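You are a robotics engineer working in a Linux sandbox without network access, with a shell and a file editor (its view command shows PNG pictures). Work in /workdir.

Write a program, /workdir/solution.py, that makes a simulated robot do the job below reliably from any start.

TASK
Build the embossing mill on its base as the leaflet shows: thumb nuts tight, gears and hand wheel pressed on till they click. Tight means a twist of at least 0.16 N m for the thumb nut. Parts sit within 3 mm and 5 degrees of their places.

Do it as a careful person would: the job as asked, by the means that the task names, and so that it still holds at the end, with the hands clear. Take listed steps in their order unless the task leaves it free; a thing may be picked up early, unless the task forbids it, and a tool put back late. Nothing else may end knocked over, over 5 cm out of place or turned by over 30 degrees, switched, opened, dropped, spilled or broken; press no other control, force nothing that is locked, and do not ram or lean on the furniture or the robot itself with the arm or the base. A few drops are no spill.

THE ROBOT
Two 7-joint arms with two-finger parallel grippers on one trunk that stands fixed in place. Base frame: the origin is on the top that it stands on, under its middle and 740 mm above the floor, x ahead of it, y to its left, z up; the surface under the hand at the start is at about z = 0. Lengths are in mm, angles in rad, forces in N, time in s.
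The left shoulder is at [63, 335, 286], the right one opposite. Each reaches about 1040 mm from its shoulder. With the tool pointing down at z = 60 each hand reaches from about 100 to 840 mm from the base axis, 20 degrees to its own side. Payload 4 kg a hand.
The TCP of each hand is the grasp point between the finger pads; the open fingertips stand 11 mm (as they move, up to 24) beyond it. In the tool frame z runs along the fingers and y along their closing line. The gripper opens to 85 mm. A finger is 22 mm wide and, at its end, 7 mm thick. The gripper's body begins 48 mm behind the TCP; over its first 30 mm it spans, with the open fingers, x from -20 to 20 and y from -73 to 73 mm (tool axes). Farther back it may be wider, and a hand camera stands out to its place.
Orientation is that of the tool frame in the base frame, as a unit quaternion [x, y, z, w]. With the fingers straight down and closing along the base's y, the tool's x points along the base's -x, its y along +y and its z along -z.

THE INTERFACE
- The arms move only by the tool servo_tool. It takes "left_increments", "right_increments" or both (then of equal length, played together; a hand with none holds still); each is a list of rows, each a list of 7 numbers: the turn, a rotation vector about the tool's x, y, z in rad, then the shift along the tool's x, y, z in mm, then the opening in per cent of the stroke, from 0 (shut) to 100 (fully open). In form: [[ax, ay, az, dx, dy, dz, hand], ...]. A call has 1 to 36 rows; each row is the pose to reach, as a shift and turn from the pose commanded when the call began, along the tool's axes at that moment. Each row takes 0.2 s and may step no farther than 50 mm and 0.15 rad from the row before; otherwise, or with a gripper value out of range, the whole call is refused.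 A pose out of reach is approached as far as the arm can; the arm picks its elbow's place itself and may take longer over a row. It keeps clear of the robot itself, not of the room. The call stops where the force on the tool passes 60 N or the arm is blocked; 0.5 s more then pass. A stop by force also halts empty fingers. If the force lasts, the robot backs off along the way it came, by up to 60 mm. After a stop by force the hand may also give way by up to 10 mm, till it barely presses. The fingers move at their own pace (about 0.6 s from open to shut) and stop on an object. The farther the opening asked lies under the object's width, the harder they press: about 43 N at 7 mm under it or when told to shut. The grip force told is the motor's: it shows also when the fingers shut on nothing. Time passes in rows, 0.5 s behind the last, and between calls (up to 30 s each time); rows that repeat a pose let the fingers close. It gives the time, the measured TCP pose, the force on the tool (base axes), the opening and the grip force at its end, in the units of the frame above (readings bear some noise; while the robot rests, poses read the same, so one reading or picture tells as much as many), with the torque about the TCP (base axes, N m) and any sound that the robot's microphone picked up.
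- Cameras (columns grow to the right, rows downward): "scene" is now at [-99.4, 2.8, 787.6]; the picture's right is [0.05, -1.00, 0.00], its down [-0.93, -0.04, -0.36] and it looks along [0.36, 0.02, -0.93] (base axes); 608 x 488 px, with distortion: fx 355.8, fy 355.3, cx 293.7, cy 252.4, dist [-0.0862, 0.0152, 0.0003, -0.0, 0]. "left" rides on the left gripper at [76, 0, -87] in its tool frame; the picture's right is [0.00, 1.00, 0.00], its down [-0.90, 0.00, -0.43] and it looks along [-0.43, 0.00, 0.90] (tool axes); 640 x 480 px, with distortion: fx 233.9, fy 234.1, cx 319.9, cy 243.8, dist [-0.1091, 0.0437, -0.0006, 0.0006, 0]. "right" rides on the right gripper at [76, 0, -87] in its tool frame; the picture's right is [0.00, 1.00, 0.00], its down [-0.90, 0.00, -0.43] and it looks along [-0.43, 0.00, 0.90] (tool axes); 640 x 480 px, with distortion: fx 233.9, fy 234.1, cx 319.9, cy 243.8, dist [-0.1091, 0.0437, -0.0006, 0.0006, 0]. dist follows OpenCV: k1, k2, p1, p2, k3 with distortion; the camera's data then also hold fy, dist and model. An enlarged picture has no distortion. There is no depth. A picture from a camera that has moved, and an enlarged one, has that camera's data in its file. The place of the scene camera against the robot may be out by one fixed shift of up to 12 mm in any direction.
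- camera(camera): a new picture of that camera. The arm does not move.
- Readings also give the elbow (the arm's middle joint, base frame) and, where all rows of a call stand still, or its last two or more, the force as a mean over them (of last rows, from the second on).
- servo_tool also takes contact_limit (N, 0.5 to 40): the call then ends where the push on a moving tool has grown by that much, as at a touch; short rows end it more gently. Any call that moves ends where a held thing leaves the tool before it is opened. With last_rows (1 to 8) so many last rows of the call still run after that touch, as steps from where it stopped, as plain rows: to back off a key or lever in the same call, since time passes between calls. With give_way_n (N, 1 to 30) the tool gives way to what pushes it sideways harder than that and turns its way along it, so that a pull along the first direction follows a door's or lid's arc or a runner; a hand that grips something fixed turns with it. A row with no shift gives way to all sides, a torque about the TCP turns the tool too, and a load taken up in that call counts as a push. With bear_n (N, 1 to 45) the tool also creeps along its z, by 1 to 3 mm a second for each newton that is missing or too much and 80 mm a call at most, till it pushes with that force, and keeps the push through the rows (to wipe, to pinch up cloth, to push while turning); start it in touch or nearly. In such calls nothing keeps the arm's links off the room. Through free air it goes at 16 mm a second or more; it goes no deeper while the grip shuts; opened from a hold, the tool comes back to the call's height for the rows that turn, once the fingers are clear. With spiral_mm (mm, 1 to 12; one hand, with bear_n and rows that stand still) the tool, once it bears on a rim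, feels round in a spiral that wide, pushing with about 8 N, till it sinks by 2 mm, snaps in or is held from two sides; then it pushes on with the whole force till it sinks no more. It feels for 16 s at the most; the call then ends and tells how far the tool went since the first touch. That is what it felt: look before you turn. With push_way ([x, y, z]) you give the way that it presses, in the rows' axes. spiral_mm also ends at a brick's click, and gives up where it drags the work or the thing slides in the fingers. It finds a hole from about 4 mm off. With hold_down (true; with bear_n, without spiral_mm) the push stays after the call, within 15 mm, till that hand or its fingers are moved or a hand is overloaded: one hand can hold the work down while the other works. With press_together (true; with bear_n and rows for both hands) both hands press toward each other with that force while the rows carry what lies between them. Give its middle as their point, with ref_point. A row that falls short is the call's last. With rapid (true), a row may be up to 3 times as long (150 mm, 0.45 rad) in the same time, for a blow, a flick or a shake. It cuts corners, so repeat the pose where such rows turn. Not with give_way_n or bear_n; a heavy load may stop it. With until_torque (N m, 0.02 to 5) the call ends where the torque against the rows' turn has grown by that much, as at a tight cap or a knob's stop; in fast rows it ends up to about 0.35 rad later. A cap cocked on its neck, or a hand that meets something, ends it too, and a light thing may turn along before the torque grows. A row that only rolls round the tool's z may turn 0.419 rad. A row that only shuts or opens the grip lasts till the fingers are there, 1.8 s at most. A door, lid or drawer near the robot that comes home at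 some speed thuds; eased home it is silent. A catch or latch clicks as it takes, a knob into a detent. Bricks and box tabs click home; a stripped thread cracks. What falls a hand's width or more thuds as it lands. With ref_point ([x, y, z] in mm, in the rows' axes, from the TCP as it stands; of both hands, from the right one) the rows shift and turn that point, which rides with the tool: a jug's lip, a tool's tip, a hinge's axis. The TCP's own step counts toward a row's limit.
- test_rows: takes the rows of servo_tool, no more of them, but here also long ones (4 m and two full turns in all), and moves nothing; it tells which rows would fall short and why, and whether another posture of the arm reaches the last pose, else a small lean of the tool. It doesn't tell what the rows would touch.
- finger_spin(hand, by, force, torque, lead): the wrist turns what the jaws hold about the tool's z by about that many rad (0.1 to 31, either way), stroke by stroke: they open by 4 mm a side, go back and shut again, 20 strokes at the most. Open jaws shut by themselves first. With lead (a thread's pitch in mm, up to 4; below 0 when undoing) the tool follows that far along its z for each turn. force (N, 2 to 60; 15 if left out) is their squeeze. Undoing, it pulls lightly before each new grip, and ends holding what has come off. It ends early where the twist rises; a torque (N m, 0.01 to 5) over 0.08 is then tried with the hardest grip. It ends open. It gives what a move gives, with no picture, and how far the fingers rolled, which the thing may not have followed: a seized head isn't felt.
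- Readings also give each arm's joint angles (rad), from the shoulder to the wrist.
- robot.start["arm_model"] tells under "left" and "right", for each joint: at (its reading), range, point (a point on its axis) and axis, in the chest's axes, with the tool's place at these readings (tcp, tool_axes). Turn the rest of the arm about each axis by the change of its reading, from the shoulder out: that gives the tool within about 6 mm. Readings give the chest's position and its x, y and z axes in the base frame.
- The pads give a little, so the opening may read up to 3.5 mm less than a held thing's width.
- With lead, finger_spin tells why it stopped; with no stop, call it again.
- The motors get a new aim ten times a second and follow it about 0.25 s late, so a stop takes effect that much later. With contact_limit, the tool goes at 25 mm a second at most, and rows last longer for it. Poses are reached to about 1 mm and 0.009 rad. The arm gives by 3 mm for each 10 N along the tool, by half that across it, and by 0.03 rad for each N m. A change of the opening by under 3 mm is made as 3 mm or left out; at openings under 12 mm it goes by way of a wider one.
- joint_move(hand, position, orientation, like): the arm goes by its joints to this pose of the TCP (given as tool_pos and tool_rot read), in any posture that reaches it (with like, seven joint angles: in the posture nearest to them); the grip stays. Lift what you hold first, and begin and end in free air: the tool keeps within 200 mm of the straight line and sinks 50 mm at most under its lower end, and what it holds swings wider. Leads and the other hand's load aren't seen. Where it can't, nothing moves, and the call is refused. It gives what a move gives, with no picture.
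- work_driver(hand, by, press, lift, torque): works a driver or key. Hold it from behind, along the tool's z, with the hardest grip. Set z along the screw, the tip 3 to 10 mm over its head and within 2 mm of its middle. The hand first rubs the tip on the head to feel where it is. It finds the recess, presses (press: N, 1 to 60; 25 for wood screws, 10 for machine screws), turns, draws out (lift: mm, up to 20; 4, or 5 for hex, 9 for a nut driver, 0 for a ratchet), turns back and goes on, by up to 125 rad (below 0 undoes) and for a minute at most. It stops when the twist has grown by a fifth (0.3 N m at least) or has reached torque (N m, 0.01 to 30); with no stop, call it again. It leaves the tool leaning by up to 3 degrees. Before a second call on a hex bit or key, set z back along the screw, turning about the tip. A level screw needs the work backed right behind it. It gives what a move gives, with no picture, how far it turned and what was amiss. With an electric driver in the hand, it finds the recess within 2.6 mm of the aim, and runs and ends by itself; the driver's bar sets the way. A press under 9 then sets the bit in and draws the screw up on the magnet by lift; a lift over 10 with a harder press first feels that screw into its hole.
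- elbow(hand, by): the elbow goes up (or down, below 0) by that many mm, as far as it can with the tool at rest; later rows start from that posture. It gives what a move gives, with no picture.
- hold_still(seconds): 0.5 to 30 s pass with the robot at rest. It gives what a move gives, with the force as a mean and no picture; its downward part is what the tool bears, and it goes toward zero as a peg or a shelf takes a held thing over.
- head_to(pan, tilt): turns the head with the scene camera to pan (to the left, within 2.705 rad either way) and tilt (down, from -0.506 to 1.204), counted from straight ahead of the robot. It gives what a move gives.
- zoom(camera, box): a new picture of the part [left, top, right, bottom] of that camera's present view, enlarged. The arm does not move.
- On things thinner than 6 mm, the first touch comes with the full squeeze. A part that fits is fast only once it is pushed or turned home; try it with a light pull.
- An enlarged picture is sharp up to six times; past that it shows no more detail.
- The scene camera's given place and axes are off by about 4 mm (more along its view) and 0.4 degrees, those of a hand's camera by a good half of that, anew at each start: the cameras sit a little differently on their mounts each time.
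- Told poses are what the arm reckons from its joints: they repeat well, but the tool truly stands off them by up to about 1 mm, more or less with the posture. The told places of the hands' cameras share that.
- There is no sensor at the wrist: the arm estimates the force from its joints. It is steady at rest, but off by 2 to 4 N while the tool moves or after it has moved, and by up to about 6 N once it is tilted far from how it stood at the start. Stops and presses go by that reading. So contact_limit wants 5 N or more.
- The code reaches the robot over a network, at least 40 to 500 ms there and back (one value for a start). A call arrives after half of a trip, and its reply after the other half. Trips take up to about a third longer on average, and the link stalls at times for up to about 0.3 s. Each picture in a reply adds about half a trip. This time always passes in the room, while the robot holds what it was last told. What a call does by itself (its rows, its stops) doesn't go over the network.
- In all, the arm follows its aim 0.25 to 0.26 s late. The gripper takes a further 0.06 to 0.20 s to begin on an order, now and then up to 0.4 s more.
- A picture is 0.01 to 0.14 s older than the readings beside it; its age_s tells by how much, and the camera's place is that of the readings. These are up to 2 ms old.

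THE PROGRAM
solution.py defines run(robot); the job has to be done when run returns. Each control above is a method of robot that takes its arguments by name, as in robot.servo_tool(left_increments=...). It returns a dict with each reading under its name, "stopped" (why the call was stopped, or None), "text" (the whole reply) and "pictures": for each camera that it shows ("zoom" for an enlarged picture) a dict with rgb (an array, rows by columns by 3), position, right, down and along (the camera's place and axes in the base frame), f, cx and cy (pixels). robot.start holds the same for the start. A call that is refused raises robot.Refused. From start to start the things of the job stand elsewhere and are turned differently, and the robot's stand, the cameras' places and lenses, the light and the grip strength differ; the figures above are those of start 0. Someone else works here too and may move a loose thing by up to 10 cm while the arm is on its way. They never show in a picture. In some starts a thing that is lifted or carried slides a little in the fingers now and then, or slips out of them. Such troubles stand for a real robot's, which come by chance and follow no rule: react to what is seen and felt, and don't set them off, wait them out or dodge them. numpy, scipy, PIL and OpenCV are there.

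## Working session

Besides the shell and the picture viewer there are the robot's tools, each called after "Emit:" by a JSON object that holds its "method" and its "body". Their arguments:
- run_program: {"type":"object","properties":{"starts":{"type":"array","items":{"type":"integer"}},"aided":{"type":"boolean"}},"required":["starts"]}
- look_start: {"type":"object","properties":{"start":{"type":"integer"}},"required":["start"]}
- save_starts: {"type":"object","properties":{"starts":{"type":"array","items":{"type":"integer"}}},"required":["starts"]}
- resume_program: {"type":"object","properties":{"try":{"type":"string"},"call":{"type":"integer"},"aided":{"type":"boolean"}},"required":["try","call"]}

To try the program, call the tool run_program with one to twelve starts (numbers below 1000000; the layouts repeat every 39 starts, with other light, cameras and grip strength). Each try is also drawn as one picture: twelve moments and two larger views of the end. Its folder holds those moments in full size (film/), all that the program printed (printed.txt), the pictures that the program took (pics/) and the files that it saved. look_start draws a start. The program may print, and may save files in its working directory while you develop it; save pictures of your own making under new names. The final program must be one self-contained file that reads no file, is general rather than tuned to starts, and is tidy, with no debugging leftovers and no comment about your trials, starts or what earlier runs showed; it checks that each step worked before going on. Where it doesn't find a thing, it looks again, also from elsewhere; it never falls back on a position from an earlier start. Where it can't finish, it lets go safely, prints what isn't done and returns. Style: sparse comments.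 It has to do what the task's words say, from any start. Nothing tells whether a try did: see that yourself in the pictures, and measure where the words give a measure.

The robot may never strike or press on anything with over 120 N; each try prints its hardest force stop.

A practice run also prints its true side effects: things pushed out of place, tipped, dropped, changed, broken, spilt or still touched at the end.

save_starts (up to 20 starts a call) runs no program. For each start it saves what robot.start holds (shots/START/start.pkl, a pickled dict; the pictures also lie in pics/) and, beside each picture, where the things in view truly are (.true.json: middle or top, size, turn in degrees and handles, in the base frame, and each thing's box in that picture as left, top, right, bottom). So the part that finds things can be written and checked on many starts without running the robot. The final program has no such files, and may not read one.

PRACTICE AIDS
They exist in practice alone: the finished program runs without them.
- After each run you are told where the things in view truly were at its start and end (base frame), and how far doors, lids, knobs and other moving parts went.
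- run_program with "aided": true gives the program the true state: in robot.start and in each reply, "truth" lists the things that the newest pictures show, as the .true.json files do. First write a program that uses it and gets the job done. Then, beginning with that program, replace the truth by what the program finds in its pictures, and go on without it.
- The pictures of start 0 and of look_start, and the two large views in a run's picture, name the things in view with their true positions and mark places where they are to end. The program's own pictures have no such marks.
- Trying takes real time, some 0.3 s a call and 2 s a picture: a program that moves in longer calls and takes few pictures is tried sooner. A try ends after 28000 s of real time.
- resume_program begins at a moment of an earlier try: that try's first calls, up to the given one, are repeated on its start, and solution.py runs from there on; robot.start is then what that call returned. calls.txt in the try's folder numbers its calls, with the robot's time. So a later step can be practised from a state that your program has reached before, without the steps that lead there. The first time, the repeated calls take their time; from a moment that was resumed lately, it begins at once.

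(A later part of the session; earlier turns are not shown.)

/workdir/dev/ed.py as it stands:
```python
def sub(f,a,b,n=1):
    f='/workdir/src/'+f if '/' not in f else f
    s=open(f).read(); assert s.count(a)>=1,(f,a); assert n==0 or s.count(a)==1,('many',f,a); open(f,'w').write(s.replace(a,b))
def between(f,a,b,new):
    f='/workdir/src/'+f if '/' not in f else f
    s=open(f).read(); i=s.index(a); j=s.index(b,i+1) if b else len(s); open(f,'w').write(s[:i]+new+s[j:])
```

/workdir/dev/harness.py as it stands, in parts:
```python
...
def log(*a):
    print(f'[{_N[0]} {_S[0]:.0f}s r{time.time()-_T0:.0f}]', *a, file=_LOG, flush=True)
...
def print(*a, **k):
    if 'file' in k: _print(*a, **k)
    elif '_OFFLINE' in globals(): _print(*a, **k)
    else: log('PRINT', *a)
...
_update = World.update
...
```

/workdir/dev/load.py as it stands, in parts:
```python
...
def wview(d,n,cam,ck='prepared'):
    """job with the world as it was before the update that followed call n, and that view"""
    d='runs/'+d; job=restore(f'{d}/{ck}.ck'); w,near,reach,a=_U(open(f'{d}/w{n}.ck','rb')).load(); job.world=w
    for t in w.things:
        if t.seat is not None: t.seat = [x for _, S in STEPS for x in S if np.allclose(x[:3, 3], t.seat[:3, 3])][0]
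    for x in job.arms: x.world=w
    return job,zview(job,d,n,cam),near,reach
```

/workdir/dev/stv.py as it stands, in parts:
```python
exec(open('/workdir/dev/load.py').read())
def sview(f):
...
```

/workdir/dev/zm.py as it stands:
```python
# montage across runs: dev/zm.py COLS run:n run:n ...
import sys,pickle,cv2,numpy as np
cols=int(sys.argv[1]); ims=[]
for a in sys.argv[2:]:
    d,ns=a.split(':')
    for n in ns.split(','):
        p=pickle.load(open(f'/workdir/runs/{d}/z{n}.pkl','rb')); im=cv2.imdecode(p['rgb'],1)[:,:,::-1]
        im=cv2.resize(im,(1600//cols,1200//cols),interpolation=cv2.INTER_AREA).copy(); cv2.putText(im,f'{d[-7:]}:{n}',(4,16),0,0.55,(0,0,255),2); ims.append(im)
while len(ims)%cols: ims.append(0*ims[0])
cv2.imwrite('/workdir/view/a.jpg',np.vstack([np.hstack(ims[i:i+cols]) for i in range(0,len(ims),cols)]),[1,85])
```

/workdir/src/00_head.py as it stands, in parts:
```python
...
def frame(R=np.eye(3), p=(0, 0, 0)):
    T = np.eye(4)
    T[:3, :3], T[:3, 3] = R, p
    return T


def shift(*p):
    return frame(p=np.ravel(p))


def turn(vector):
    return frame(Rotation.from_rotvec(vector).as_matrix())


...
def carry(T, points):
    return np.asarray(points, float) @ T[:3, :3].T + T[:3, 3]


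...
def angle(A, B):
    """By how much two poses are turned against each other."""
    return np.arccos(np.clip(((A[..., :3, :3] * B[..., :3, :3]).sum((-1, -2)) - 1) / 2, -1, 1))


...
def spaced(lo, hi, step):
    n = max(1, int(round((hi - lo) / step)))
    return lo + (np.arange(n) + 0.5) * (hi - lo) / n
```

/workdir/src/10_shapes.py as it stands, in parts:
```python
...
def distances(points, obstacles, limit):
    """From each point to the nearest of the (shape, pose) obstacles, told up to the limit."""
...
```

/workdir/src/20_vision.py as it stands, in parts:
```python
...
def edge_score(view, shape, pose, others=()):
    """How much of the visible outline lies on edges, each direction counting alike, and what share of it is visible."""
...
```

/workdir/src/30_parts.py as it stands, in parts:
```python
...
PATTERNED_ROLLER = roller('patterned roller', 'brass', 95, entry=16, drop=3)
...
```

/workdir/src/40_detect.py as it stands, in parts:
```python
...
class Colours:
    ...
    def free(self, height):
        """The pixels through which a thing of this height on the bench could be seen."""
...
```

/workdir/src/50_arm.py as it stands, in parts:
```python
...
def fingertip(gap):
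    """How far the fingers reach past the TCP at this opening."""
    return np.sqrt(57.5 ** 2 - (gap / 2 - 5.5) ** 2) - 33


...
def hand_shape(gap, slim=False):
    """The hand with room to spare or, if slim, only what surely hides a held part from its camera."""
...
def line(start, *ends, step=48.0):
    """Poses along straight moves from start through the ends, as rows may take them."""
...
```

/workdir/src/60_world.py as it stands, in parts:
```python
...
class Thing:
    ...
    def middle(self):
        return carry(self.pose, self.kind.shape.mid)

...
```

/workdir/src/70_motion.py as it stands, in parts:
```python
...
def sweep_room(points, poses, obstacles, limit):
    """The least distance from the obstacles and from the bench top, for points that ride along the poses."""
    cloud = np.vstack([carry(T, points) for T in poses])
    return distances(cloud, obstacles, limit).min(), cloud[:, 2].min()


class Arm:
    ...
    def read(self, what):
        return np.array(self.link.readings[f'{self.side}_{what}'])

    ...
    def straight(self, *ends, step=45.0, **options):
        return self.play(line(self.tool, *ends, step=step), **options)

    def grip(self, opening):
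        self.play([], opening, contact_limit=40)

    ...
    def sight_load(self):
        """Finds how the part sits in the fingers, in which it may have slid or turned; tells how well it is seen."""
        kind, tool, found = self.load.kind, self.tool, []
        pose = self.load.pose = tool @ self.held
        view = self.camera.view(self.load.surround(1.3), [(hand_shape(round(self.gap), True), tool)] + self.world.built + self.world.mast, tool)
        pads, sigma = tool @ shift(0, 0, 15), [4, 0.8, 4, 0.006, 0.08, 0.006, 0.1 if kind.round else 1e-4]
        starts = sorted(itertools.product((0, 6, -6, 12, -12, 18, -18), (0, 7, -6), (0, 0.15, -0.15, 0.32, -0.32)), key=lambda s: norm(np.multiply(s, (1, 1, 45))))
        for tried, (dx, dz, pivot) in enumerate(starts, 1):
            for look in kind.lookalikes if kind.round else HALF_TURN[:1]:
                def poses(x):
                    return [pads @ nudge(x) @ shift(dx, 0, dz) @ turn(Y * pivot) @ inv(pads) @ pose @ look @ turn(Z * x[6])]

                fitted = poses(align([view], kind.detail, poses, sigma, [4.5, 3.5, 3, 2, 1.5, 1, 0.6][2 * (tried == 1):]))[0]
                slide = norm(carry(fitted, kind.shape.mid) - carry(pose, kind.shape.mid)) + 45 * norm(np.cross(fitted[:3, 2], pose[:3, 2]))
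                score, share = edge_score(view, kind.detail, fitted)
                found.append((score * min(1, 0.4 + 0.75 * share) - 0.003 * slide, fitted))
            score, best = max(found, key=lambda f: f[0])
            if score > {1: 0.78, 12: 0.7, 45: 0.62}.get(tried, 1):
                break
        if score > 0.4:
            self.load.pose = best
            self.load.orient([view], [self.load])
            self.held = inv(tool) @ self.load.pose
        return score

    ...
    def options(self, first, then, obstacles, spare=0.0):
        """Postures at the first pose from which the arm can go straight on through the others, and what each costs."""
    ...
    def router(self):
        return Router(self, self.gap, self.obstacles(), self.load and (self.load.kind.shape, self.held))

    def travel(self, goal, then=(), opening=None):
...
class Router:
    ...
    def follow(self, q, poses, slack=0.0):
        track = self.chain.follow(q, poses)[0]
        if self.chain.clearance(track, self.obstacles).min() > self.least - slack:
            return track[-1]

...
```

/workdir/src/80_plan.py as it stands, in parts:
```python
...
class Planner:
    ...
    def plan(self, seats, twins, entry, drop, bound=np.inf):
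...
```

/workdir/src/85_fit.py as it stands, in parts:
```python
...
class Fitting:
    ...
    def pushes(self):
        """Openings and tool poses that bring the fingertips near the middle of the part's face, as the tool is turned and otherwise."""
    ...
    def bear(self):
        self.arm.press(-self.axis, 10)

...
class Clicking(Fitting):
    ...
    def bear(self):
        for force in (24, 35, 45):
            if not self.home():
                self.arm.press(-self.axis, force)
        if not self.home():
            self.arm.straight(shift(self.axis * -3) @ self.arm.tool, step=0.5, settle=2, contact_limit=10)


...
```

```bash
cd /workdir && python3 - <<'E'
exec(open('dev/ed.py').read())
f='src/85_fit.py'
between(f,"    def pushes(self):","    def bear(self):",'''    def pushes(self):
        """Openings and tool poses that bring the fingertips near the middle of the part's face, as the tool is turned and otherwise."""
        arm, shape, seat = self.arm, self.kind.shape, self.world.mill @ self.seat
        face = shape.solids[0].hi[2] if self.kind.round else shape.box.hi[2]
        others = [seat @ turn(Z * roll) @ turn(Y * (pi + tilt)) for roll in spaced(0, 2 * pi, 0.4) for tilt in (0, 0.4, -0.4, 0.75, -0.75)]
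        for T in [arm.tool] + sorted((T for T in others if T[2, 2] < 0.05), key=lambda T: angle(T, arm.tool) + T[:3, 2] @ self.axis):
            turned, found, obstacles = frame(T[:3, :3]), [], arm.obstacles()
            for gap, x, y in itertools.product((16, 24, 0), (0, 3, -3, 6, -6), (0, 3, -3, 6, -6)):
                tips = carry(turned, [(side, 0, fingertip(gap)) for side in (-11, 11)])
                leading = np.average(tips, 0, np.exp(-tips @ self.axis))
                aside = np.cross(self.axis, np.cross(carry(turned, (x, y, 0)), self.axis))
                pose = shift(carry(seat, (face + 3.5) * Z) - leading + aside) @ turned
                room = min(sweep_room(hand_shape(gap).skin, [shift(self.axis * h) @ pose for h in (0, 6, 12, 20, 28)], obstacles, 5))
                if room > 1:
                    found.append((np.hypot(x, y) / 3 + 3 * max(2.2 - room, 0) + 0.02 * abs(gap - 16), gap, self.place @ inv(seat) @ pose))
            for _, gap, pose in sorted(found, key=lambda f: f[0])[:4:2]:
                clear = shift(self.axis * (max(shape.box.hi[2], self.kind.entry) - 6)) @ pose
                if self.direct(clear, pose) or len(arm.options(clear, [pose], obstacles)[0]):
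                    yield gap, clear, pose

    def back(self, clear):
        return shift(self.axis * max((clear - self.arm.tool)[:3, 3] @ self.axis, 0)) @ self.arm.tool

    def direct(self, clear, pose):
        """Whether the hand can go over to the push as it stands, with the elbow free."""
        arm = self.arm
        return angle(arm.tool, pose) < 0.05 and arm.router().follow(arm.q, line(arm.tool, self.back(clear), clear, pose)) is not None

    def push(self, gap, clear, pose):
        arm = self.arm
        if self.direct(clear, pose):
            arm.straight(self.back(clear), clear)
            arm.grip(gap)
        else:
            arm.travel(clear, [pose], gap)
        arm.straight(shift(self.axis * -2) @ pose, step=5, contact_limit=7)
        self.bear()
        self.felt = distances(carry(arm.tool, hand_shape(gap).skin), [(self.kind.shape, self.place @ self.plan.twin)], 20).min()
        for _ in range(3):
            if arm.straight(self.back(clear), settle=1, contact_limit=20):
                break

''')
E
cat dev/ed.py; sed -n '/def pushes/,/def home/p' src/85_fit.py | tail -12
for x in 42:75 42:427 55:156 61:85 63:125 63:361 64:239 67:210 68:147 68:207; do s=${x%:*}; n=${x#*:}; echo "## $x"; dev/l 033_start$s $((n-1)) $((n)) 200 | grep -v "^[0-9]* sv\|CKPT\|RESULT\|offset"; done
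```

```text
def sub(f,a,b,n=1):
    f='/workdir/src/'+f if '/' not in f else f
    s=open(f).read(); assert s.count(a)>=1,(f,a); assert n==0 or s.count(a)==1,('many',f,a); open(f,'w').write(s.replace(a,b))
def between(f,a,b,new):
    f='/workdir/src/'+f if '/' not in f else f
    s=open(f).read(); i=s.index(a); j=s.index(b,i+1) if b else len(s); open(f,'w').write(s[:i]+new+s[j:])
            arm.travel(clear, [pose], gap)
        arm.straight(shift(self.axis * -2) @ pose, step=5, contact_limit=7)
        self.bear()
        self.felt = distances(carry(arm.tool, hand_shape(gap).skin), [(self.kind.shape, self.place @ self.plan.twin)], 20).min()
        for _ in range(3):
            if arm.straight(self.back(clear), settle=1, contact_limit=20):
                break

    def bear(self):
        self.arm.press(-self.axis, 10)

    def home(self):
## 42:75
75 ===== 4 side cheek
75 PRINT SEARCH
## 42:427
427 push ('felt', -2.7) (36.7s)
427 ===== 20 hand wheel
427 PRINT SEARCH
## 55:156
156 ===== 5 plain roller
156 PRINT SEARCH
## 61:85
85 ===== 4 side cheek
85 PRINT SEARCH
## 63:125
125 ===== 7 white bearing
125 PRINT SEARCH
## 63:361
361 ===== 18 yellow gear
361 PRINT SEARCH
## 64:239
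239 ===== 7 white bearing
239 PRINT SEARCH
## 67:210
210 ===== 12 pressure pad
210 PRINT SEARCH
## 68:147
147 ===== 7 white bearing
147 PRINT SEARCH
## 68:207
207 ===== 8 patterned roller
207 PRINT SEARCH
```

```bash
cd /workdir && for x in "42:side cheek" "42:hand wheel" "55:plain roller" "61:side cheek" "63:white bearing" "63:yellow gear" "64:white bearing" "67:pressure pad" "68:white bearing" "68:patterned roller"; do s=${x%:*}; k=${x#*:}; echo "## $x"; grep "update\|trace\|SEARCH\|=====" runs/033_start$s/log.txt | python3 -c "
import sys,re
k='$k'
out=[]
for l in sys.stdin:
    n=l[1:l.index(' ')]
    if 'SEARCH' in l: out.append(n+':SEARCH')
    elif '=====' in l:
        if k in l: out.append(n+':STEP')
    else:
        m=re.findall(r\"\('\"+k+r\"', ([-\d.]+), ([-\d.]+), ([-\d.]+), [-\d]+, '(\w+)', ([\d.]+)\)\",l)
        if m: out.append(n+':'+' '.join(f'({float(a):.0f},{float(b):.0f},{d},{e})' for a,b,c,d,e in m))
print('  '.join(out)[:700])
"; done
```

```text
## 42:side cheek
29:(391,471,r0t0,1.7)  59:STEP  62:(389,472,r0t0,1.81)  75:STEP  75:SEARCH  121:(161,397,r0t0,1.78)  131:(160,397,r0t0,1.82)  427:SEARCH
## 42:hand wheel
75:SEARCH  427:STEP  427:SEARCH  484:(135,-419,r0t0,1.45)  490:(127,-485,r0t1,1.61)  492:(126,-485,r0t0,1.61)
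## 55:plain roller
33:(435,-106,r0t0,1.42)  37:(435,-105,r0t0,1.19)  40:(438,-76,r0t0,0.93)  51:(439,-65,r0t0,1.22)  54:(440,-63,r0t0,0.8)  65:(439,-64,r0t0,1.17)  68:(440,-62,r0t0,0.84)  156:STEP  156:SEARCH  163:(435,-106,r0t0,1.32)  166:(433,-105,r0t1,1.44)  176:(432,-104,r0t1,1.32)
## 61:side cheek
38:(364,376,r0t0,1.76)  68:STEP  71:(363,376,r0t0,1.84)  85:STEP  85:SEARCH  123:(198,453,r0t0,1.69)  133:(198,454,r0t0,1.81)
## 63:white bearing
31:(307,484,r0t0,1.52)  110:STEP  112:(307,484,r0t0,1.7)  125:STEP  125:SEARCH  153:(137,460,r0t0,1.62)  163:(137,460,r0t0,1.69)  361:SEARCH  425:SEARCH  523:SEARCH  :SEARCH
## 63:yellow gear
31:(200,-210,r0t0,1.56)  125:SEARCH  132:(200,-210,r0t0,1.55)  361:STEP  361:SEARCH  368:(200,-210,r0t0,1.56)  371:(198,-211,r0t0,1.52)  381:(199,-211,r0t1,1.63)  425:SEARCH  432:(423,-206,r1t90,1.42)  435:(424,-207,r1t89,1.26)  445:(424,-208,r1t90,1.11)  446:(427,-202,r0t0,1.0)  452:(425,-207,r1t89,1.24)  462:(425,-206,r1t90,1.3)  523:SEARCH  :SEARCH
## 64:white bearing
29:(117,104,r0t0,1.61)  73:(116,105,r0t0,1.57)  83:(116,104,r0t0,0.97)  124:(117,104,r0t0,1.54)  133:(116,104,r0t0,1.59)  145:(116,105,r0t0,1.51)  154:(115,104,r0t0,1.6)  165:(117,104,r0t0,1.54)  224:STEP  226:(117,104,r0t0,1.66)  239:STEP  239:SEARCH  276:(171,495,r0t0,1.62)  286:(170,495,r0t0,1.77)  720:SEARCH  :SEARCH
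## 67:pressure pad
34:(340,458,r0t0,1.72)  117:(339,457,r0t0,1.77)  194:STEP  197:(340,457,r0t0,1.8)  210:STEP  210:SEARCH  238:(258,598,r0t0,1.72)  248:(258,597,r0t0,1.82)
## 68:white bearing
30:(190,293,r0t0,1.46)  130:STEP  134:(190,290,r0t0,1.75)  147:STEP  147:SEARCH  184:(142,417,r0t0,1.59)  194:(141,417,r0t0,1.57)  207:SEARCH
## 68:patterned roller
30:(512,107,r0t0,1.28)  118:(511,119,r0t0,1.47)  147:SEARCH  154:(512,107,r0t0,1.29)  157:(511,106,r0t0,1.39)  207:STEP  207:SEARCH  214:(517,107,r0t0,1.31)  217:(510,106,r0t0,1.52)  227:(510,106,r0t0,1.42)
```

```bash
cd /workdir && dev/s 033_start60 500; dev/s 033_start64 600 | head -8; grep -n "=====" runs/033_start60/log.txt | head -4; dev/l 033_start60 40 130 170 | grep -v "^[0-9]* update" | head -110
```

```text
## 033_start60
  2 feed t@48: [53 something is in way of fingers at feed t] RELOC SL72(0.43 -1,3,-0d) SL74(0.43 3,6,17d) [76 left arm fell short: None] SL77(0.47 -6,5,-18d) SL80(0.53 -0,-0,1d)
  3 side c@152: sp
  4 side c@171: sp
  8 patter@235: sp
  9 black @252: sp
  10 black@267: sp
  12 press@299: sp
  13 top b@316: sp
  14 thumb@332: [341 left fingers] sp
  18 yello@437: sp
  19 blue @459: sp
  20 hand @482: sp
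## 033_start64
  3 side c@60: [68 left fingers] [81 left arm has no free way] [89 has slid too far in fingers] thud91 [91 left fingers] sp
  4 side c@120: RELOC SL128(-0.0 0,0,0d) [128 is not where fingers expected it] RELOC SL149(-0.0 0,0,0d) [149 is not where fingers expected it] RELOC SL169(-0.0 0,0,0d) RELOC
  7 white @239: [239 SEARCH]
  8 patter@299: [307 patterned roller left fingers]
  9 black @335: thud342 [342 left fingers]
  10 black@372: sp
  11 press@390: sp
35:[31 62s r268] ===== 0 way
48:[31 62s r279] ===== 1 feed table
77:[48 131s r366] ===== 2 feed table
223:[152 381s r1028] ===== 3 side cheek
40 sv left 20 {} [377.2, -35.6, 568.9] gap 54.0 F [1.5, 2.3, -2.3]  
41 sv left 14 {} [345.0, -188.2, 107.6] gap 54.0 F [-1.1, 0.6, -1.9]  
42 sight_load 0.7 moved [-0.38 0.34 3.1 ] [-0.04 -0.89 0.05] at [-0.55 0.38 31.63]
43 sight_seat (([ 0.38, -0.49, 0.07, -0.13, -0.15, -0.03]), 'part', ([-2.34, 2.69, 34.48, 1.16, 0.05, -0.15])) (2.7s)
44 sv left 3 {} [348.1, -189.3, 98.8] gap 54.0 F [-0.8, 1.0, 0.0]  
45 sv left 8 {'cl': 8} [347.1, -189.5, 73.5] gap 54.0 F [1.4, 2.9, 0.8]  
45 advance (True, (0.4, 4.5, 4, 8), 'part', ([-0.21, 0.7 , 0.36, 0.43, -0.03, 0.1 ])) (2.8s)
45 advance (True, (0.4, 4.5, 45, 15), 'part', ([-0.21, 0.7 , 0.36, 0.43, -0.03, 0.1 ])) (0.0s)
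46 sv left 1 {'cl': 40} [346.8, -190.4, 73.5] gap 60.8 F [0.4, 1.4, -0.6]  
47 sv left 2 {} [346.6, -190.2, 111.7] gap 60.8 F [-0.2, 1.2, -0.4]  
48 offset ('feed table', 0.7, ([-0.47, 0.32, -0.33, 0.42, 0.03, 0.2 ])) (1.2s)
48 RESULT True
48 CKPT p1 call 48
48 ===== 2 feed table
48 choose ('feed table', 'left', 3.3, 'grasp', ([ 0. , 0. , 55.64, 127.26, 127.26, -0.04]), 'tilt', 0, 'open', (70.0), 'rel', 0.0, ([-50., 0., 14.])) (0.6s)
49 sv left 1 {'cl': 40} [346.6, -190.1, 111.2] gap 70.0 F [-0.2, 1.1, -0.5]  
50 sv left 10 {} [455.8, 3.1, 141.9] gap 70.0 F [-0.2, 0.3, 1.0]  
51 choose ('feed table', 'left', 2.05, 'grasp', ([ 0. , -0. , 55.63, -127.28, -127.28, -0. ]), 'tilt', 0, 'open', (70.0), 'rel', 0.0, ([-50., 0., 14.])) (0.7s)
52 sv left 2 {} [456.2, 3.4, 79.2] gap 70.0 F [-0.3, -0.2, 0.1]  
53 sv left 1 {'cl': 9} [457.3, 2.7, 63.6] gap 70.0 F [0.2, 0.2, 0.6]  STOP stopped in row 1 (left hand): CONTACT
53 PRINT something is in the way of the fingers at the feed table; trying again
54 sv left 1 {'cl': 40} [455.2, 3.3, 63.8] gap 70.0 F [-0.2, 0.8, 0.0]  
55 sv left 2 {'cl': 20} [455.5, 3.3, 133.9] gap 70.0 F [0.1, 0.6, 0.3]  
56 sv left 1 {'cl': 40} [455.5, 3.3, 133.8] gap 84.8 F [0.1, 0.4, 0.3]  
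57 sv left 5 {} [454.5, 2.5, 237.3] gap 84.8 F [-0.5, 1.6, 1.2]  
60 sv left 3 {} [499.4, 1.7, 236.9] gap 84.8 F [0.3, -1.1, -0.7]  
62 sv left 4 {} [432.5, 41.7, 237.8] gap 84.8 F [-0.1, 1.2, 0.8]  
64 sv left 4 {} [431.8, -37.4, 237.4] gap 84.8 F [0.9, 0.9, 1.4]  
65 trace feed table 4 [(374.5, -15.5, 19.7, 'r2t74', 1.36)] (51s)
65 choose ('feed table', 'left', 3.64, 'grasp', ([-19.17, 3.77, 27.5 , -53.03, 90.04, -90.04]), 'tilt', 33, 'open', 71, 'rel', 0.0, 'RELOCATE') (8.2s)
66 sv left 1 {'cl': 40} [431.7, -37.1, 237.1] gap 70.7 F [1.0, 0.9, 1.5]  
67 sv left 12 {} [369.7, -11.3, 123.0] gap 70.7 F [-0.1, 2.5, 0.1]  
68 choose ('feed table', 'left', 2.36, 'grasp', ([-19.17, 3.76, 27.5 , -53.05, 90.03, -90.03]), 'tilt', 32, 'open', 71, 'rel', 0.0, 'RELOCATE') (5.9s)
69 sv left 1 {} [369.8, -11.7, 92.5] gap 70.7 F [1.5, 2.7, 0.3]  
70 sv left 2 {'cl': 9} [369.2, -11.9, 38.4] gap 70.7 F [0.3, 1.7, 0.3]  
71 sv left 1 {'cl': 40} [369.6, -11.9, 38.9] gap 55.3 F [0.7, 2.3, 0.7]  
72 sight_load 0.43 moved [-0.73 -0.28 2.73] [ 0.15 -0.05 0. ] at [-6.73 -0.28 21.32]
73 sv left 23 {} [547.7, 229.2, 85.7] gap 55.3 F [0.8, 0.9, 1.0]  
74 sight_load 0.43 moved [ 3.45 -0.34 5.81] [ 0.01 17.41 0.22] at [-3.27 -0.62 27.13]
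75 sv left 3 {} [549.9, 221.5, 69.5] gap 55.3 F [-1.0, 1.5, 11.3]  
76 sv left 2 {'cl': 20} [549.9, 221.4, 69.6] gap 55.3 F [-2.2, 1.6, 23.0]  
76 PRINT the left arm fell short: None; trying again
77 sight_load 0.47 moved [-6.21 -1.92 4.65] [ 0.88 -18.5 0.4 ] at [-9.49 -2.54 31.79]
78 sv left 9 {} [494.9, 243.4, 81.4] gap 55.3 F [0.9, 1.3, 0.9]  
79 sv left 2 {'cl': 20} [496.6, 241.9, 89.5] gap 55.3 F [1.6, 1.5, -0.3]  
80 sight_load 0.53 moved [-0.31 -0.52 -0.02] [0.27 0.51 0.15] at [-9.8 -3.07 31.76]
81 sv left 1 {} [496.8, 243.4, 69.4] gap 55.3 F [-0.5, 0.9, 1.4]  
82 sv left 7 {'cl': 6} [496.5, 242.1, 57.6] gap 55.3 F [0.6, 1.9, 3.1]  
83 sv left 1 {'cl': 40} [496.5, 242.2, 56.7] gap 61.9 F [-0.1, 1.8, 3.7]  
84 sv left 3 {} [496.4, 242.6, 127.5] gap 61.9 F [-0.4, 1.6, 2.2]  
85 sv left 1 {'cl': 40} [496.5, 242.5, 127.2] gap 85.1 F [-0.4, 1.7, 2.2]  
86 sv left 12 {} [500.2, 272.7, 237.4] gap 85.1 F [0.6, 0.1, 1.2]  
89 sv left 3 {} [545.1, 273.1, 237.0] gap 85.1 F [-0.6, 0.0, 1.2]  
91 sv left 4 {} [477.5, 311.3, 237.4] gap 85.1 F [0.3, 0.5, -0.2]  
93 sv left 4 {} [478.0, 233.3, 237.2] gap 85.1 F [0.6, 1.7, 0.1]  
94 trace feed table 4 [(502.9, 260.7, 51.2, 'r1t78', 1.29)] (33s)
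94 choose ('feed table', 'left', 5.69, 'grasp', ([ -0. , 66.62, 57.15, 91.76, -91.76, 51.39]), 'tilt', 20, 'open', (70.0), 'rel', 0.0, ([-50., 0., 14.])) (4.4s)
95 sv left 1 {'cl': 40} [478.0, 233.4, 237.3] gap 70.4 F [0.5, 1.7, 0.1]  
96 sv left 17 {} [518.7, 261.8, 207.5] gap 70.0 F [0.4, -0.4, 0.6]  
99 sv left 1 {'cl': 40} [518.6, 261.8, 207.5] gap 85.1 F [0.5, -0.6, 0.7]  
100 sv left 6 {} [503.5, 262.3, 273.6] gap 85.1 F [-0.7, 1.9, 0.7]  
103 sv left 3 {} [549.0, 262.0, 273.3] gap 85.1 F [-0.4, 0.8, 0.1]  
105 sv left 4 {} [481.1, 301.0, 274.6] gap 85.1 F [-1.0, -0.1, 1.5]  
107 sv left 4 {} [481.1, 222.6, 273.3] gap 85.1 F [-0.2, 0.9, 0.1]  
108 trace feed table 4 [(502.0, 259.9, 51.4, 'r1t79', 1.1)] (30s)
108 choose ('feed table', 'left', 4.82, 'grasp', ([ -0. , 67.02, 56.39, 91.21, -91.21, 51.93]), 'tilt', 20, 'open', (70.0), 'rel', 0.0, ([-50., 0., 14.])) (2.9s)
109 sv left 1 {'cl': 40} [481.1, 223.0, 273.2] gap 70.4 F [-0.3, 0.9, 0.0]  
110 sv left 6 {} [517.6, 261.2, 207.4] gap 70.0 F [0.5, -0.1, 2.4]  
113 sv left 1 {'cl': 40} [517.5, 261.1, 207.6] gap 85.1 F [0.5, -0.1, 2.3]  
114 sv left 6 {} [503.8, 260.1, 273.9] gap 85.1 F [0.5, 1.4, -0.2]  
117 sv left 3 {} [548.5, 260.8, 273.5] gap 85.1 F [-0.2, 0.6, -0.2]  
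119 sv left 4 {} [481.5, 298.9, 274.1] gap 85.1 F [-0.2, -0.2, 0.8]  
121 sv left 4 {} [481.7, 220.4, 274.2] gap 85.1 F [0.5, 0.5, 0.5]  
122 trace feed table 4 [(501.9, 259.8, 51.6, 'r1t79', 1.13)] (16s)
122 choose ('feed table', 'left', 4.77, 'grasp', ([ 0. , 67.05, 56.32, 91.15, -91.15, 51.97]), 'tilt', 20, 'open', (70.0), 'rel', 0.0, ([-50., 0., 14.])) (1.2s)
123 sv left 1 {'cl': 40} [481.7, 220.6, 274.4] gap 70.0 F [0.5, 0.4, 0.6]  
124 sv left 6 {} [517.3, 261.1, 207.7] gap 70.0 F [0.5, -0.7, 1.6]  
127 sv left 1 {'cl': 40} [517.2, 261.1, 207.7] gap 85.1 F [0.4, -0.7, 1.7]  
128 sv left 6 {} [503.4, 259.9, 274.2] gap 85.1 F [-0.5, -0.2, 1.7]  
```

```bash
cd /workdir && dev/l 033_start64 60 224 200 | grep -v "^[0-9]* sv" | cut -c1-200 | head -90
```

```text
60 offset ('feed table', 0.79, ([-0.32, 0.26, -1.27, 0.32, 0.3 , 0.06])) (0.8s)
60 RESULT True
60 CKPT p2 call 60
60 ===== 3 side cheek
60 choose ('side cheek', 'left', 3.5, 'grasp', ([ 0. , -0. , 53.58, -0. , -179.99, -0. ]), 'tilt', 0, 'open', (36.0), 'rel', 0.0, ([ 0., -70., 14.])) (5.6s)
63 update 17 [('side cheek', 104.4, -35.9, 20.0, 141, 'r0t0', 1.89)]
63 choose ('side cheek', 'left', 2.34, 'grasp', ([ -0. , -0. , 53.58, 0. , 180. , -0. ]), 'tilt', 0, 'open', (36.0), 'rel', 0.0, ([ 0., -70., 14.])) (4.4s)
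67 sight_load 0.85 moved [-1.17 -0.73 -0.24] [-0.06 -0.5 -0.03] at [-1.17 -0.73 33.35]
68 PRINT the side cheek left the fingers; trying again
73 update 17 [('thumb nut', 186.3, -172.7, 8.8, 0, 'r0t0', 1.68), ('side cheek', 120.0, 21.1, 9.9, 19, 'r2t90', 1.65), ('thumb nut', 39.0, -144.0, 8.9, 0, 'r0t0', 1.64), ('thumb nut', 225.4, -52.8, 9.
80 trace side cheek 4 [(119.9, 20.9, 9.8, 'r2t90', 1.73)] (60s)
80 choose ('side cheek', 'left', 6.94, 'grasp', ([ -7.61, -0. , 53.28, 0. , 127. , 0. ]), 'tilt', 53, 'open', (36.0), 'rel', 7.0, ([ 0., -70., 14.])) (37.9s)
81 PRINT the left arm has no free way; trying another way
81 choose ('side cheek', 'left', 7.03, 'grasp', ([ 7.61, -0. , 53.28, -161.09, -0. , 80.31]), 'tilt', 53, 'open', (36.0), 'rel', 7.0, ([ 0., -70., 14.])) (44.5s)
83 update 17 [('side cheek', 59.6, 194.8, 19.8, 10, 'r0t0', 1.85), ('white bearing', 116.4, 104.0, 19.8, 20, 'r0t0', 0.97)]
83 choose ('side cheek', 'left', 5.7, 'grasp', ([ 7.54, -0. , 53.33, 161.21, 0. , -80.07]), 'tilt', 53, 'open', (36.0), 'rel', 7.1, ([ 0., -70., 14.])) (28.1s)
87 sight_load 0.79 moved [-0.33 -0.18 -0.18] [-0.06 -0.24 0.04] at [21.67 -0.18 25.96]
89 sight_load 0.84 moved [-0.19 -0.3 2.01] [-0.14 -2.81 0.03] at [21.49 -0.48 27.97]
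89 PRINT the side cheek has slid too far in the fingers; trying again
90 sight_load 0.83 moved [-0.13 0. -0.22] [-0.05 0.1 0.03] at [21.36 -0.48 27.75]
91 PRINT the side cheek left the fingers; trying again
96 update 17 [('pressure pad', 438.7, 337.3, 3.9, 10, 'r0t0', 1.84), ('side cheek', 428.3, 481.2, 19.7, 104, 'r0t0', 1.74), ('black bearing', 230.4, 398.1, 8.5, 28, 'r0t0', 1.68)]
103 trace side cheek 4 [(428.0, 481.2, 19.6, 'r0t0', 1.76)] (32s)
103 choose ('side cheek', 'left', 3.96, 'grasp', ([ -0.01, 0. , 53.59, 0. , 179.98, -0. ]), 'tilt', 0, 'open', (36.0), 'rel', 0.0, ([ 0., -70., 14.])) (3.7s)
106 update 17 [('side cheek', 427.7, 481.3, 19.6, 104, 'r0t0', 1.77)]
106 choose ('side cheek', 'left', 2.72, 'grasp', ([ -0.01, 0. , 53.59, 0. , 179.98, -0. ]), 'tilt', 0, 'open', (36.0), 'rel', 0.0, ([ 0., -70., 14.])) (3.4s)
110 sight_load 0.82 moved [ 0.08 -0.29 -0.72] [-0.13 -0.27 0.07] at [ 0.08 -0.29 32.87]
112 sight_load 0.88 moved [ 0.31 -0.35 0.36] [-0.15 -0.33 -0.02] at [ 0.39 -0.64 33.23]
113 sight_seat (([ 0.2 , -0.34, 0.89, -0.22, -0.06, 0.04]), 'part', ([ -2.48, 1.51, 148.85, -0.35, 0.36, -0.31])) (1.4s)
116 pressed 80.1 moment [-0.49 0.53 0.09]
116 advance (True, (110.0, 112.5, 4, 8), 'part', ([ 0.11, 0.03, 33.24, -0.58, 0.13, -0.09])) (28.5s)
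117 advance (True, (0.4, 10.5, 45, 15), 'part', ([ 0.21, 0.38, 0.64, -0.58, 0.13, -0.09])) (3.5s)
120 offset ('side cheek', 0.85, ([-0.12, -0.25, -1.15, 0.12, -0.29, -0.12])) (1.5s)
120 RESULT True
120 CKPT p3 call 120
120 ===== 4 side cheek
120 choose ('side cheek', 'right', 3.82, 'grasp', ([ -0.13, 16.99, 20. , 88.98, -15.87, -15.87]), 'tilt', 20, 'open', (56.0), 'rel', 0.0, 'RELOCATE') (9.2s)
124 update 16 [('side cheek', 121.0, 20.1, 10.2, 19, 'r2t90', 1.72), ('white bearing', 116.8, 103.9, 19.6, 20, 'r0t0', 1.54)]
124 choose ('side cheek', 'right', 2.12, 'grasp', ([ -0.28, 16.59, 20. , 88.98, -15.88, -15.88]), 'tilt', 20, 'open', (56.0), 'rel', 0.0, 'RELOCATE') (3.2s)
128 sight_load -0.0 moved [0. 0. 0.] [-0. 0. -0.] at [ 6. -0. 15.47]
128 PRINT the side cheek is not where the fingers expected it; trying again
133 update 17 [('thumb nut', 186.2, -173.6, 8.9, 0, 'r0t0', 1.67), ('side cheek', 120.7, 20.5, 9.9, 19, 'r2t90', 1.62), ('thumb nut', 225.8, -53.7, 9.0, 0, 'r0t0', 1.6), ('white bearing', 116.3, 103.8
140 trace side cheek 4 [(120.8, 20.2, 10.1, 'r2t89', 1.75)] (41s)
140 choose ('side cheek', 'left', 4.53, 'grasp', ([ 0.09, -16.82, 20. , 21.08, 116.06, 116.06]), 'tilt', 20, 'open', (56.0), 'rel', 0.0, 'RELOCATE') (12.6s)
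145 update 17 [('side cheek', 120.3, 21.2, 10.1, 19, 'r2t90', 1.78), ('white bearing', 115.6, 104.8, 19.7, 20, 'r0t0', 1.51)]
145 choose ('side cheek', 'left', 2.8, 'grasp', ([ -0.37, 16.54, 20. , 89. , -15.7 , -15.7 ]), 'tilt', 20, 'open', (56.0), 'rel', 0.0, 'RELOCATE') (3.5s)
149 sight_load -0.0 moved [0. 0. 0.] [-0. 0. 0.] at [ 6. 0. 15.41]
149 PRINT the side cheek is not where the fingers expected it; trying again
154 update 16 [('side cheek', 120.1, 21.4, 10.6, 19, 'r2t90', 1.71), ('thumb nut', 186.3, -173.5, 8.9, 0, 'r0t0', 1.69), ('white bearing', 115.4, 104.2, 19.7, 20, 'r0t0', 1.6), ('thumb nut', 225.5, -5
161 trace side cheek 4 [(120.1, 21.4, 10.2, 'r2t90', 1.74)] (14s)
161 choose ('side cheek', 'right', 5.38, 'grasp', ([ -0.36, 16.51, 20. , 89. , -15.73, -15.73]), 'tilt', 20, 'open', (56.0), 'rel', 0.0, 'RELOCATE') (3.1s)
165 update 16 [('side cheek', 121.2, 21.1, 10.1, 19, 'r2t90', 1.69), ('white bearing', 117.0, 104.1, 19.7, 20, 'r0t0', 1.54)]
165 choose ('side cheek', 'right', 3.71, 'grasp', ([ -0.36, 16.5 , 20. , 89. , -15.73, -15.73]), 'tilt', 20, 'open', (56.0), 'rel', 0.0, 'RELOCATE') (3.4s)
169 sight_load -0.0 moved [0. 0. 0.] [0. 0. 0.] at [ 6. -0. 15.38]
172 sight_load 0.88 moved [-2.09 1.12 0.9 ] [-0.05 -0.29 -0.04] at [ 3.91 1.12 16.28]
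176 choose ('side cheek', 'left', 5.04, 'grasp', ([ 51.58, -0. , 31.49, 0. , -127.16, -0. ]), 'tilt', 37, 'open', (36.0), 'rel', 0.0, 'RELOCATE') (3.1s)
180 update 16 [('side cheek', 424.3, 502.7, 41.2, 127, 'r1t90', 1.79)]
180 choose ('side cheek', 'left', 3.24, 'grasp', ([ 51.58, 0. , 31.47, 0. , -127.14, -0. ]), 'tilt', 37, 'open', (36.0), 'rel', 0.0, 'RELOCATE') (2.4s)
184 sight_load 0.86 moved [ 0.79 -0.85 -0.89] [-0.32 0.17 0.25] at [22.79 -0.85 47.16]
188 sight_load 0.89 moved [ 1.57 0.15 -0.6 ] [0.13 0.03 0.02] at [24.36 -0.7 46.56]
192 choose ('side cheek', 'right', 4.54, 'grasp', ([ -0.17, 0. , 53.63, 0. , 179.72, 0. ]), 'tilt', 0, 'open', (36.0), 'rel', 0.0, ([ 0., 70., 14.])) (0.6s)
196 update 16 [('side cheek', 575.0, -400.9, 19.8, -46, 'r0t0', 1.81)]
196 choose ('side cheek', 'right', 2.71, 'grasp', ([ 0.03, -0. , 53.59, -180. , -0. , 0.08]), 'tilt', 0, 'open', (36.0), 'rel', 0.0, ([ 0., 70., 14.])) (0.9s)
200 sight_load 0.81 moved [ 0.13 -0.02 0.03] [-0.14 0.21 -0.08] at [ 0.13 -0.02 33.62]
202 sight_load 0.88 moved [-0.5 0.57 0.62] [-0. -0.56 -0.14] at [-0.37 0.55 34.24]
203 sight_seat (([ 1.38, -0.37, 0.09, 0.14, -0.18, -0.14]), 'part', ([ -3.2 , -0.85, 146.06, -0.12, 0.76, 0.36])) (0.9s)
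205 advance (True, (110.0, 112.5, 4, 8), 'part', ([ 0.08, 0.58, 109.54, -0.24, -0.15, -0.21])) (3.8s)
206 advance (True, (0.4, 10.5, 45, 15), 'part', ([-0.17, 0.5 , -0.26, -0.24, -0.04, -0.1 ])) (8.9s)
209 offset ('side cheek', 0.9, ([ 0.14, 0.18, -0.15, -0.32, 0.15, -0.09])) (0.6s)
209 RESULT True
209 CKPT p4 call 209
209 ===== 5 plain roller
209 choose ('plain roller', 'right', 5.33, 'grasp', ([ 2.98, -14.99, 17.36, -122.2 , -122.2 , 10.44]), 'tilt', 10, 'open', 39.2, 'rel', 21.5, ([ 0., 0., 54.])) (7.8s)
212 update 15 [('plain roller', 374.5, 8.8, 20.0, 8, 'r0t0', 1.45), ('patterned roller', 444.9, 28.1, 20.9, 8, 'r0t0', 1.41)]
212 choose ('plain roller', 'right', 4.04, 'grasp', ([ 2.98, -14.99, 17.36, -122.2 , -122.2 , 10.43]), 'tilt', 10, 'open', 39.2, 'rel', 21.5, ([ 0., 0., 54.])) (5.9s)
216 sight_load 0.73 moved [0.11 0.31 0.17] [ 0. -0.43 -0.22] at [ 0.11 0.33 17.87]
218 sight_load 0.72 moved [-0.1 0.12 -0.09] [-0. -0.03 -0.02] at [ 0.02 0.45 17.78]
219 sight_seat (([ 0.92, -0.96, 0.45, -0.01, 0.02, -0.16]), 'part', ([-0.29, 0.51, 39.71, 0.18, 0.17, 0.02])) (1.2s)
221 advance (True, ((21.887147511073852), 24.5, 4, 8), 'part', ([ 0. , 0.3 , 22.29, 0.1 , -0.39, 0.02])) (1.4s)
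221 advance (True, ((21.887147511073852), 24.5, 45, 15), 'part', ([ 0. , 0.3 , 22.29, 0.1 , -0.39, 0.02])) (0.0s)
224 offset ('plain roller', 0.79, ([ 0.61, 0.93, -2.11, 0.15, 0. , -0.04])) (0.8s)
224 RESULT True
224 CKPT p5 call 224
224 ===== 6 white bearing
224 choose ('white bearing', 'right', 1.83, 'grasp', ([ -0.07, 0. , 44.61, 0. , 179.84, -0. ]), 'tilt', 0, 'open', (36.0), 'rel', 0.0, ([ 0., 70., 54.])) (0.1s)
```

```bash
cd /workdir && python3 dev/zm.py 3 033_start64:124,128,149,169,81,89
```

```text
Traceback (most recent call last):
  File "/workdir/dev/zm.py", line 7, in <module>
    p=pickle.load(open(f'/workdir/runs/{d}/z{n}.pkl','rb')); im=cv2.imdecode(p['rgb'],1)[:,:,::-1]
                  ~~~~^^^^^^^^^^^^^^^^^^^^^^^^^^^^^^^^^^^^
FileNotFoundError: [Errno 2] No such file or directory: '/workdir/runs/033_start64/z81.pkl'
```

View /workdir/view/a.jpg

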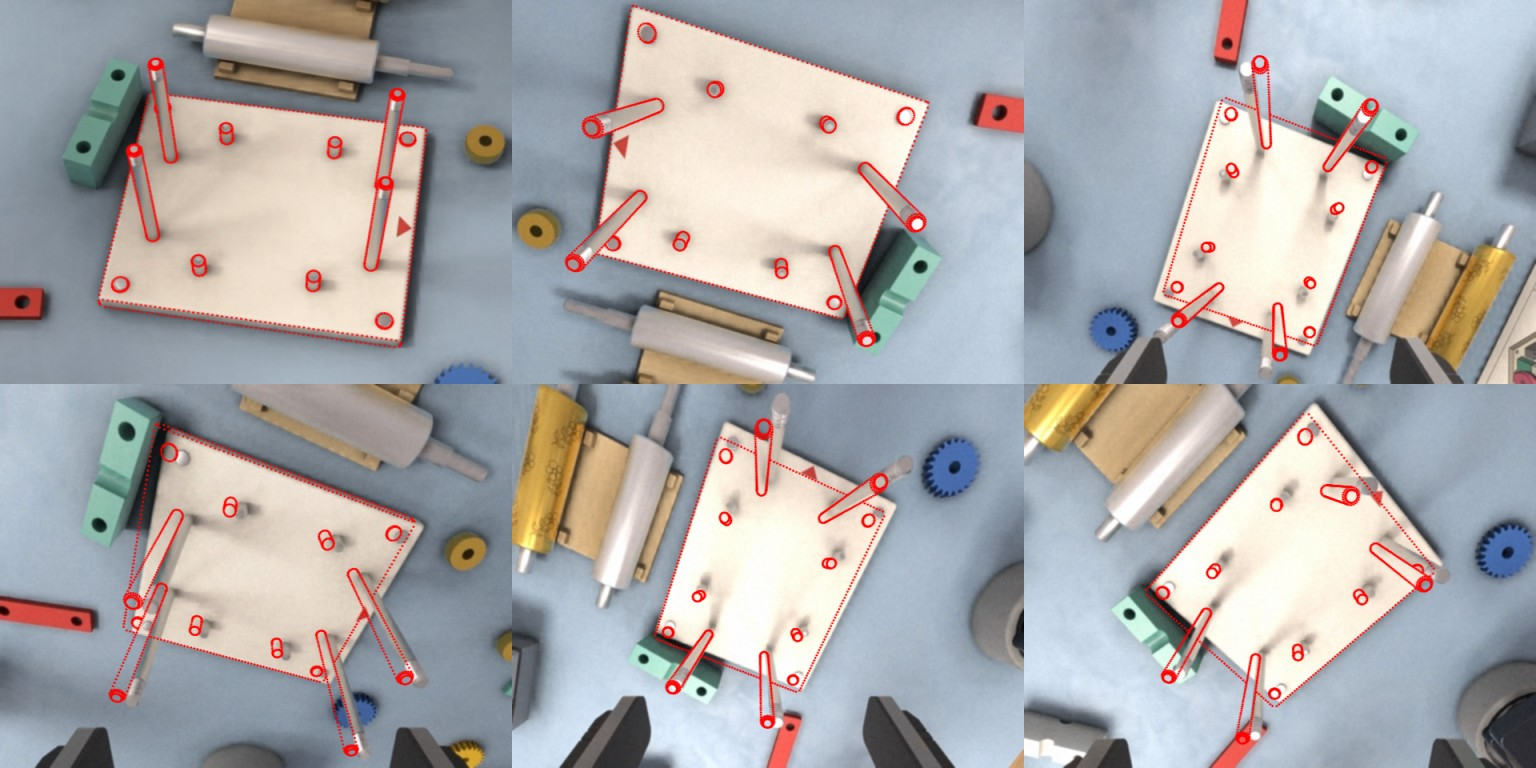

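```bash
cd /workdir && python3 dev/zm.py 3 033_start64:124,128,149,169,172,87
```

```text
(no output)
```

View /workdir/view/a.jpg

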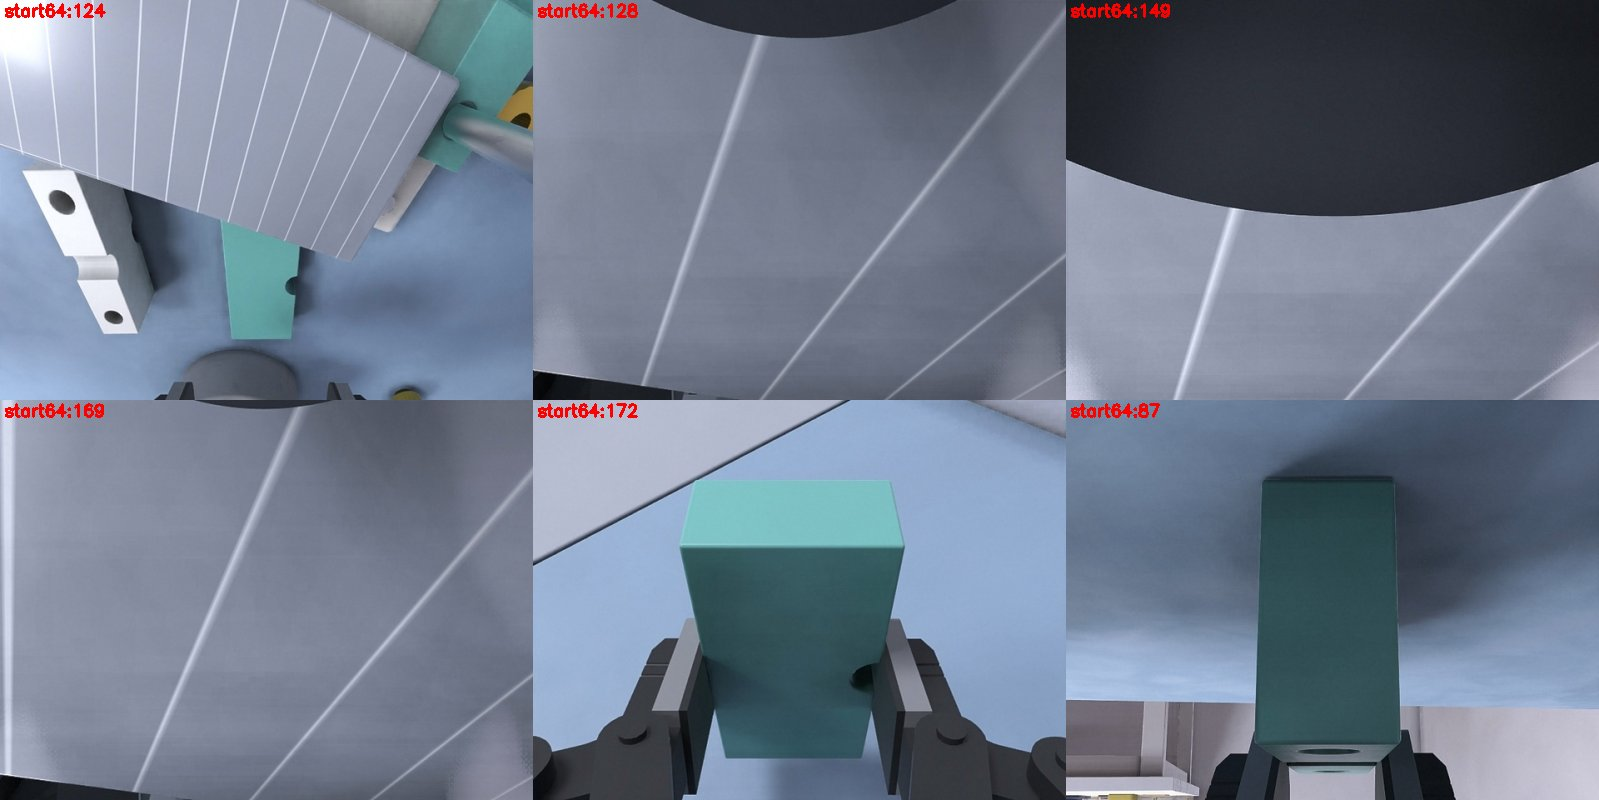

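```bash
cd /workdir && cat src/20_vision.py | sed -n '1,117p' | grep -n "def edge_score" -A14; python3 - <<'E'
exec(open('dev/ed.py').read())
f='70_motion.py'
sub(f,'''        """Finds how the part sits in the fingers, in which it may have slid or turned; tells how well it is seen."""''','''        """Finds how the part sits in the fingers, in which it may have slid or turned; tells how well it fits the picture, unless hidden."""''')
sub(f,'''        pads, sigma = tool @''','''        if edge_score(view, kind.detail, pose)[1] < 0.1:
            return 1.0
        pads, sigma = tool @''')
E
cat > /tmp/t63.py <<'E'
exec(open('dev/load.py').read())
import re
for d in ('033_start63','033_start64'):
    L_=open(f'runs/{d}/log.txt').read().split('\n')
    for i,l in enumerate(L_):
        if ' update ' in l and 'patterned roller' in l:
            n=int(l[1:l.index(' ')]); cam=[m for m in L_[:i] if m.startswith(f'[{n} ') and ' zoom ' in m][-1].split()[4]
            if cam=='scene': continue
            job,v,near,reach=wview(d,n,cam)
            old=re.findall(r"\('patterned roller'[^)]*\)",l)
            for t in job.world.memory: t.sure=0 if t.kind is PATTERNED_ROLLER else t.sure
            seen=_update(job.world,[v],near,reach)
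            print(d,n,old,[(t.middle.round(0),round(np.degrees(np.arctan2(t.pose[1,0],t.pose[0,0]))),round(t.sure,1)) for t in seen if t.kind is PATTERNED_ROLLER])
E
OMP_NUM_THREADS=1 python3 /tmp/t63.py
```

```text
110:def edge_score(view, shape, pose, others=()):
111-    """How much of the visible outline lies on edges, each direction counting alike, and what share of it is visible."""
112-    points, normal, _, clear, offset, scale = find_edges(view, shape, pose, 1.0, others)
113-    if len(points) < 8:
114-        return 0.0, 0.0
115-    on_edge = np.sqrt(clear) * np.exp(-(offset / max(0.6 * scale, 1.3)) ** 2)
116-    alike = ((normal @ normal.T) ** 8).mean(1)
117-    return np.average(on_edge, weights=1 / (alike + 0.1)), len(points) / len(shape.outline(carry(inv(pose), view.eye)))
033_start63 97 ["('patterned roller', 496.3, 117.7, 21.7, -179, 'r0t0', 1.28)"] [(array([495., 108.,  21.]), 2, np.float64(3.4))]
033_start63 98 ["('patterned roller', 496.4, 105.4, 21.8, 1, 'r0t0', 1.28)"] [(array([495., 105.,  21.]), 2, np.float64(3.6))]
033_start63 135 ["('patterned roller', 496.6, 104.3, 21.2, 2, 'r0t0', 1.36)"] [(array([496., 104.,  21.]), 2, np.float64(5.0))]
033_start63 179 ["('patterned roller', 495.1, 115.7, 21.0, -179, 'r0t0', 1.24)"] [(array([495., 104.,  21.]), 1, 6)]
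033_start64 212 ["('patterned roller', 444.9, 28.1, 20.9, 8, 'r0t0', 1.41)"] [(array([445.,  28.,  21.]), 8, np.float64(3.8))]
033_start64 249 ["('patterned roller', 444.1, 29.1, 21.3, 9, 'r0t0', 1.45)"] [(array([444.,  29.,  21.]), 9, np.float64(4.4))]
033_start64 267 ["('patterned roller', 444.8, 29.8, 21.5, 9, 'r0t0', 1.0)"] [(array([445.,  29.,  22.]), 9, np.float64(4.0))]
033_start64 302 ["('patterned roller', 443.9, 30.1, 20.9, 9, 'r0t0', 1.22)"] [(array([444.,  30.,  21.]), 9, 6)]
033_start64 312 ["('patterned roller', 445.9, 21.3, 15.7, 6, 'r0t0', 1.49)"] [(array([446.,  21.,  16.]), 6, np.float64(5.9))]
033_start64 322 ["('patterned roller', 444.1, 33.4, 19.5, -174, 'r0t1', 1.29)"] [(array([445.,  24.,  16.]), 6, 6)]
```

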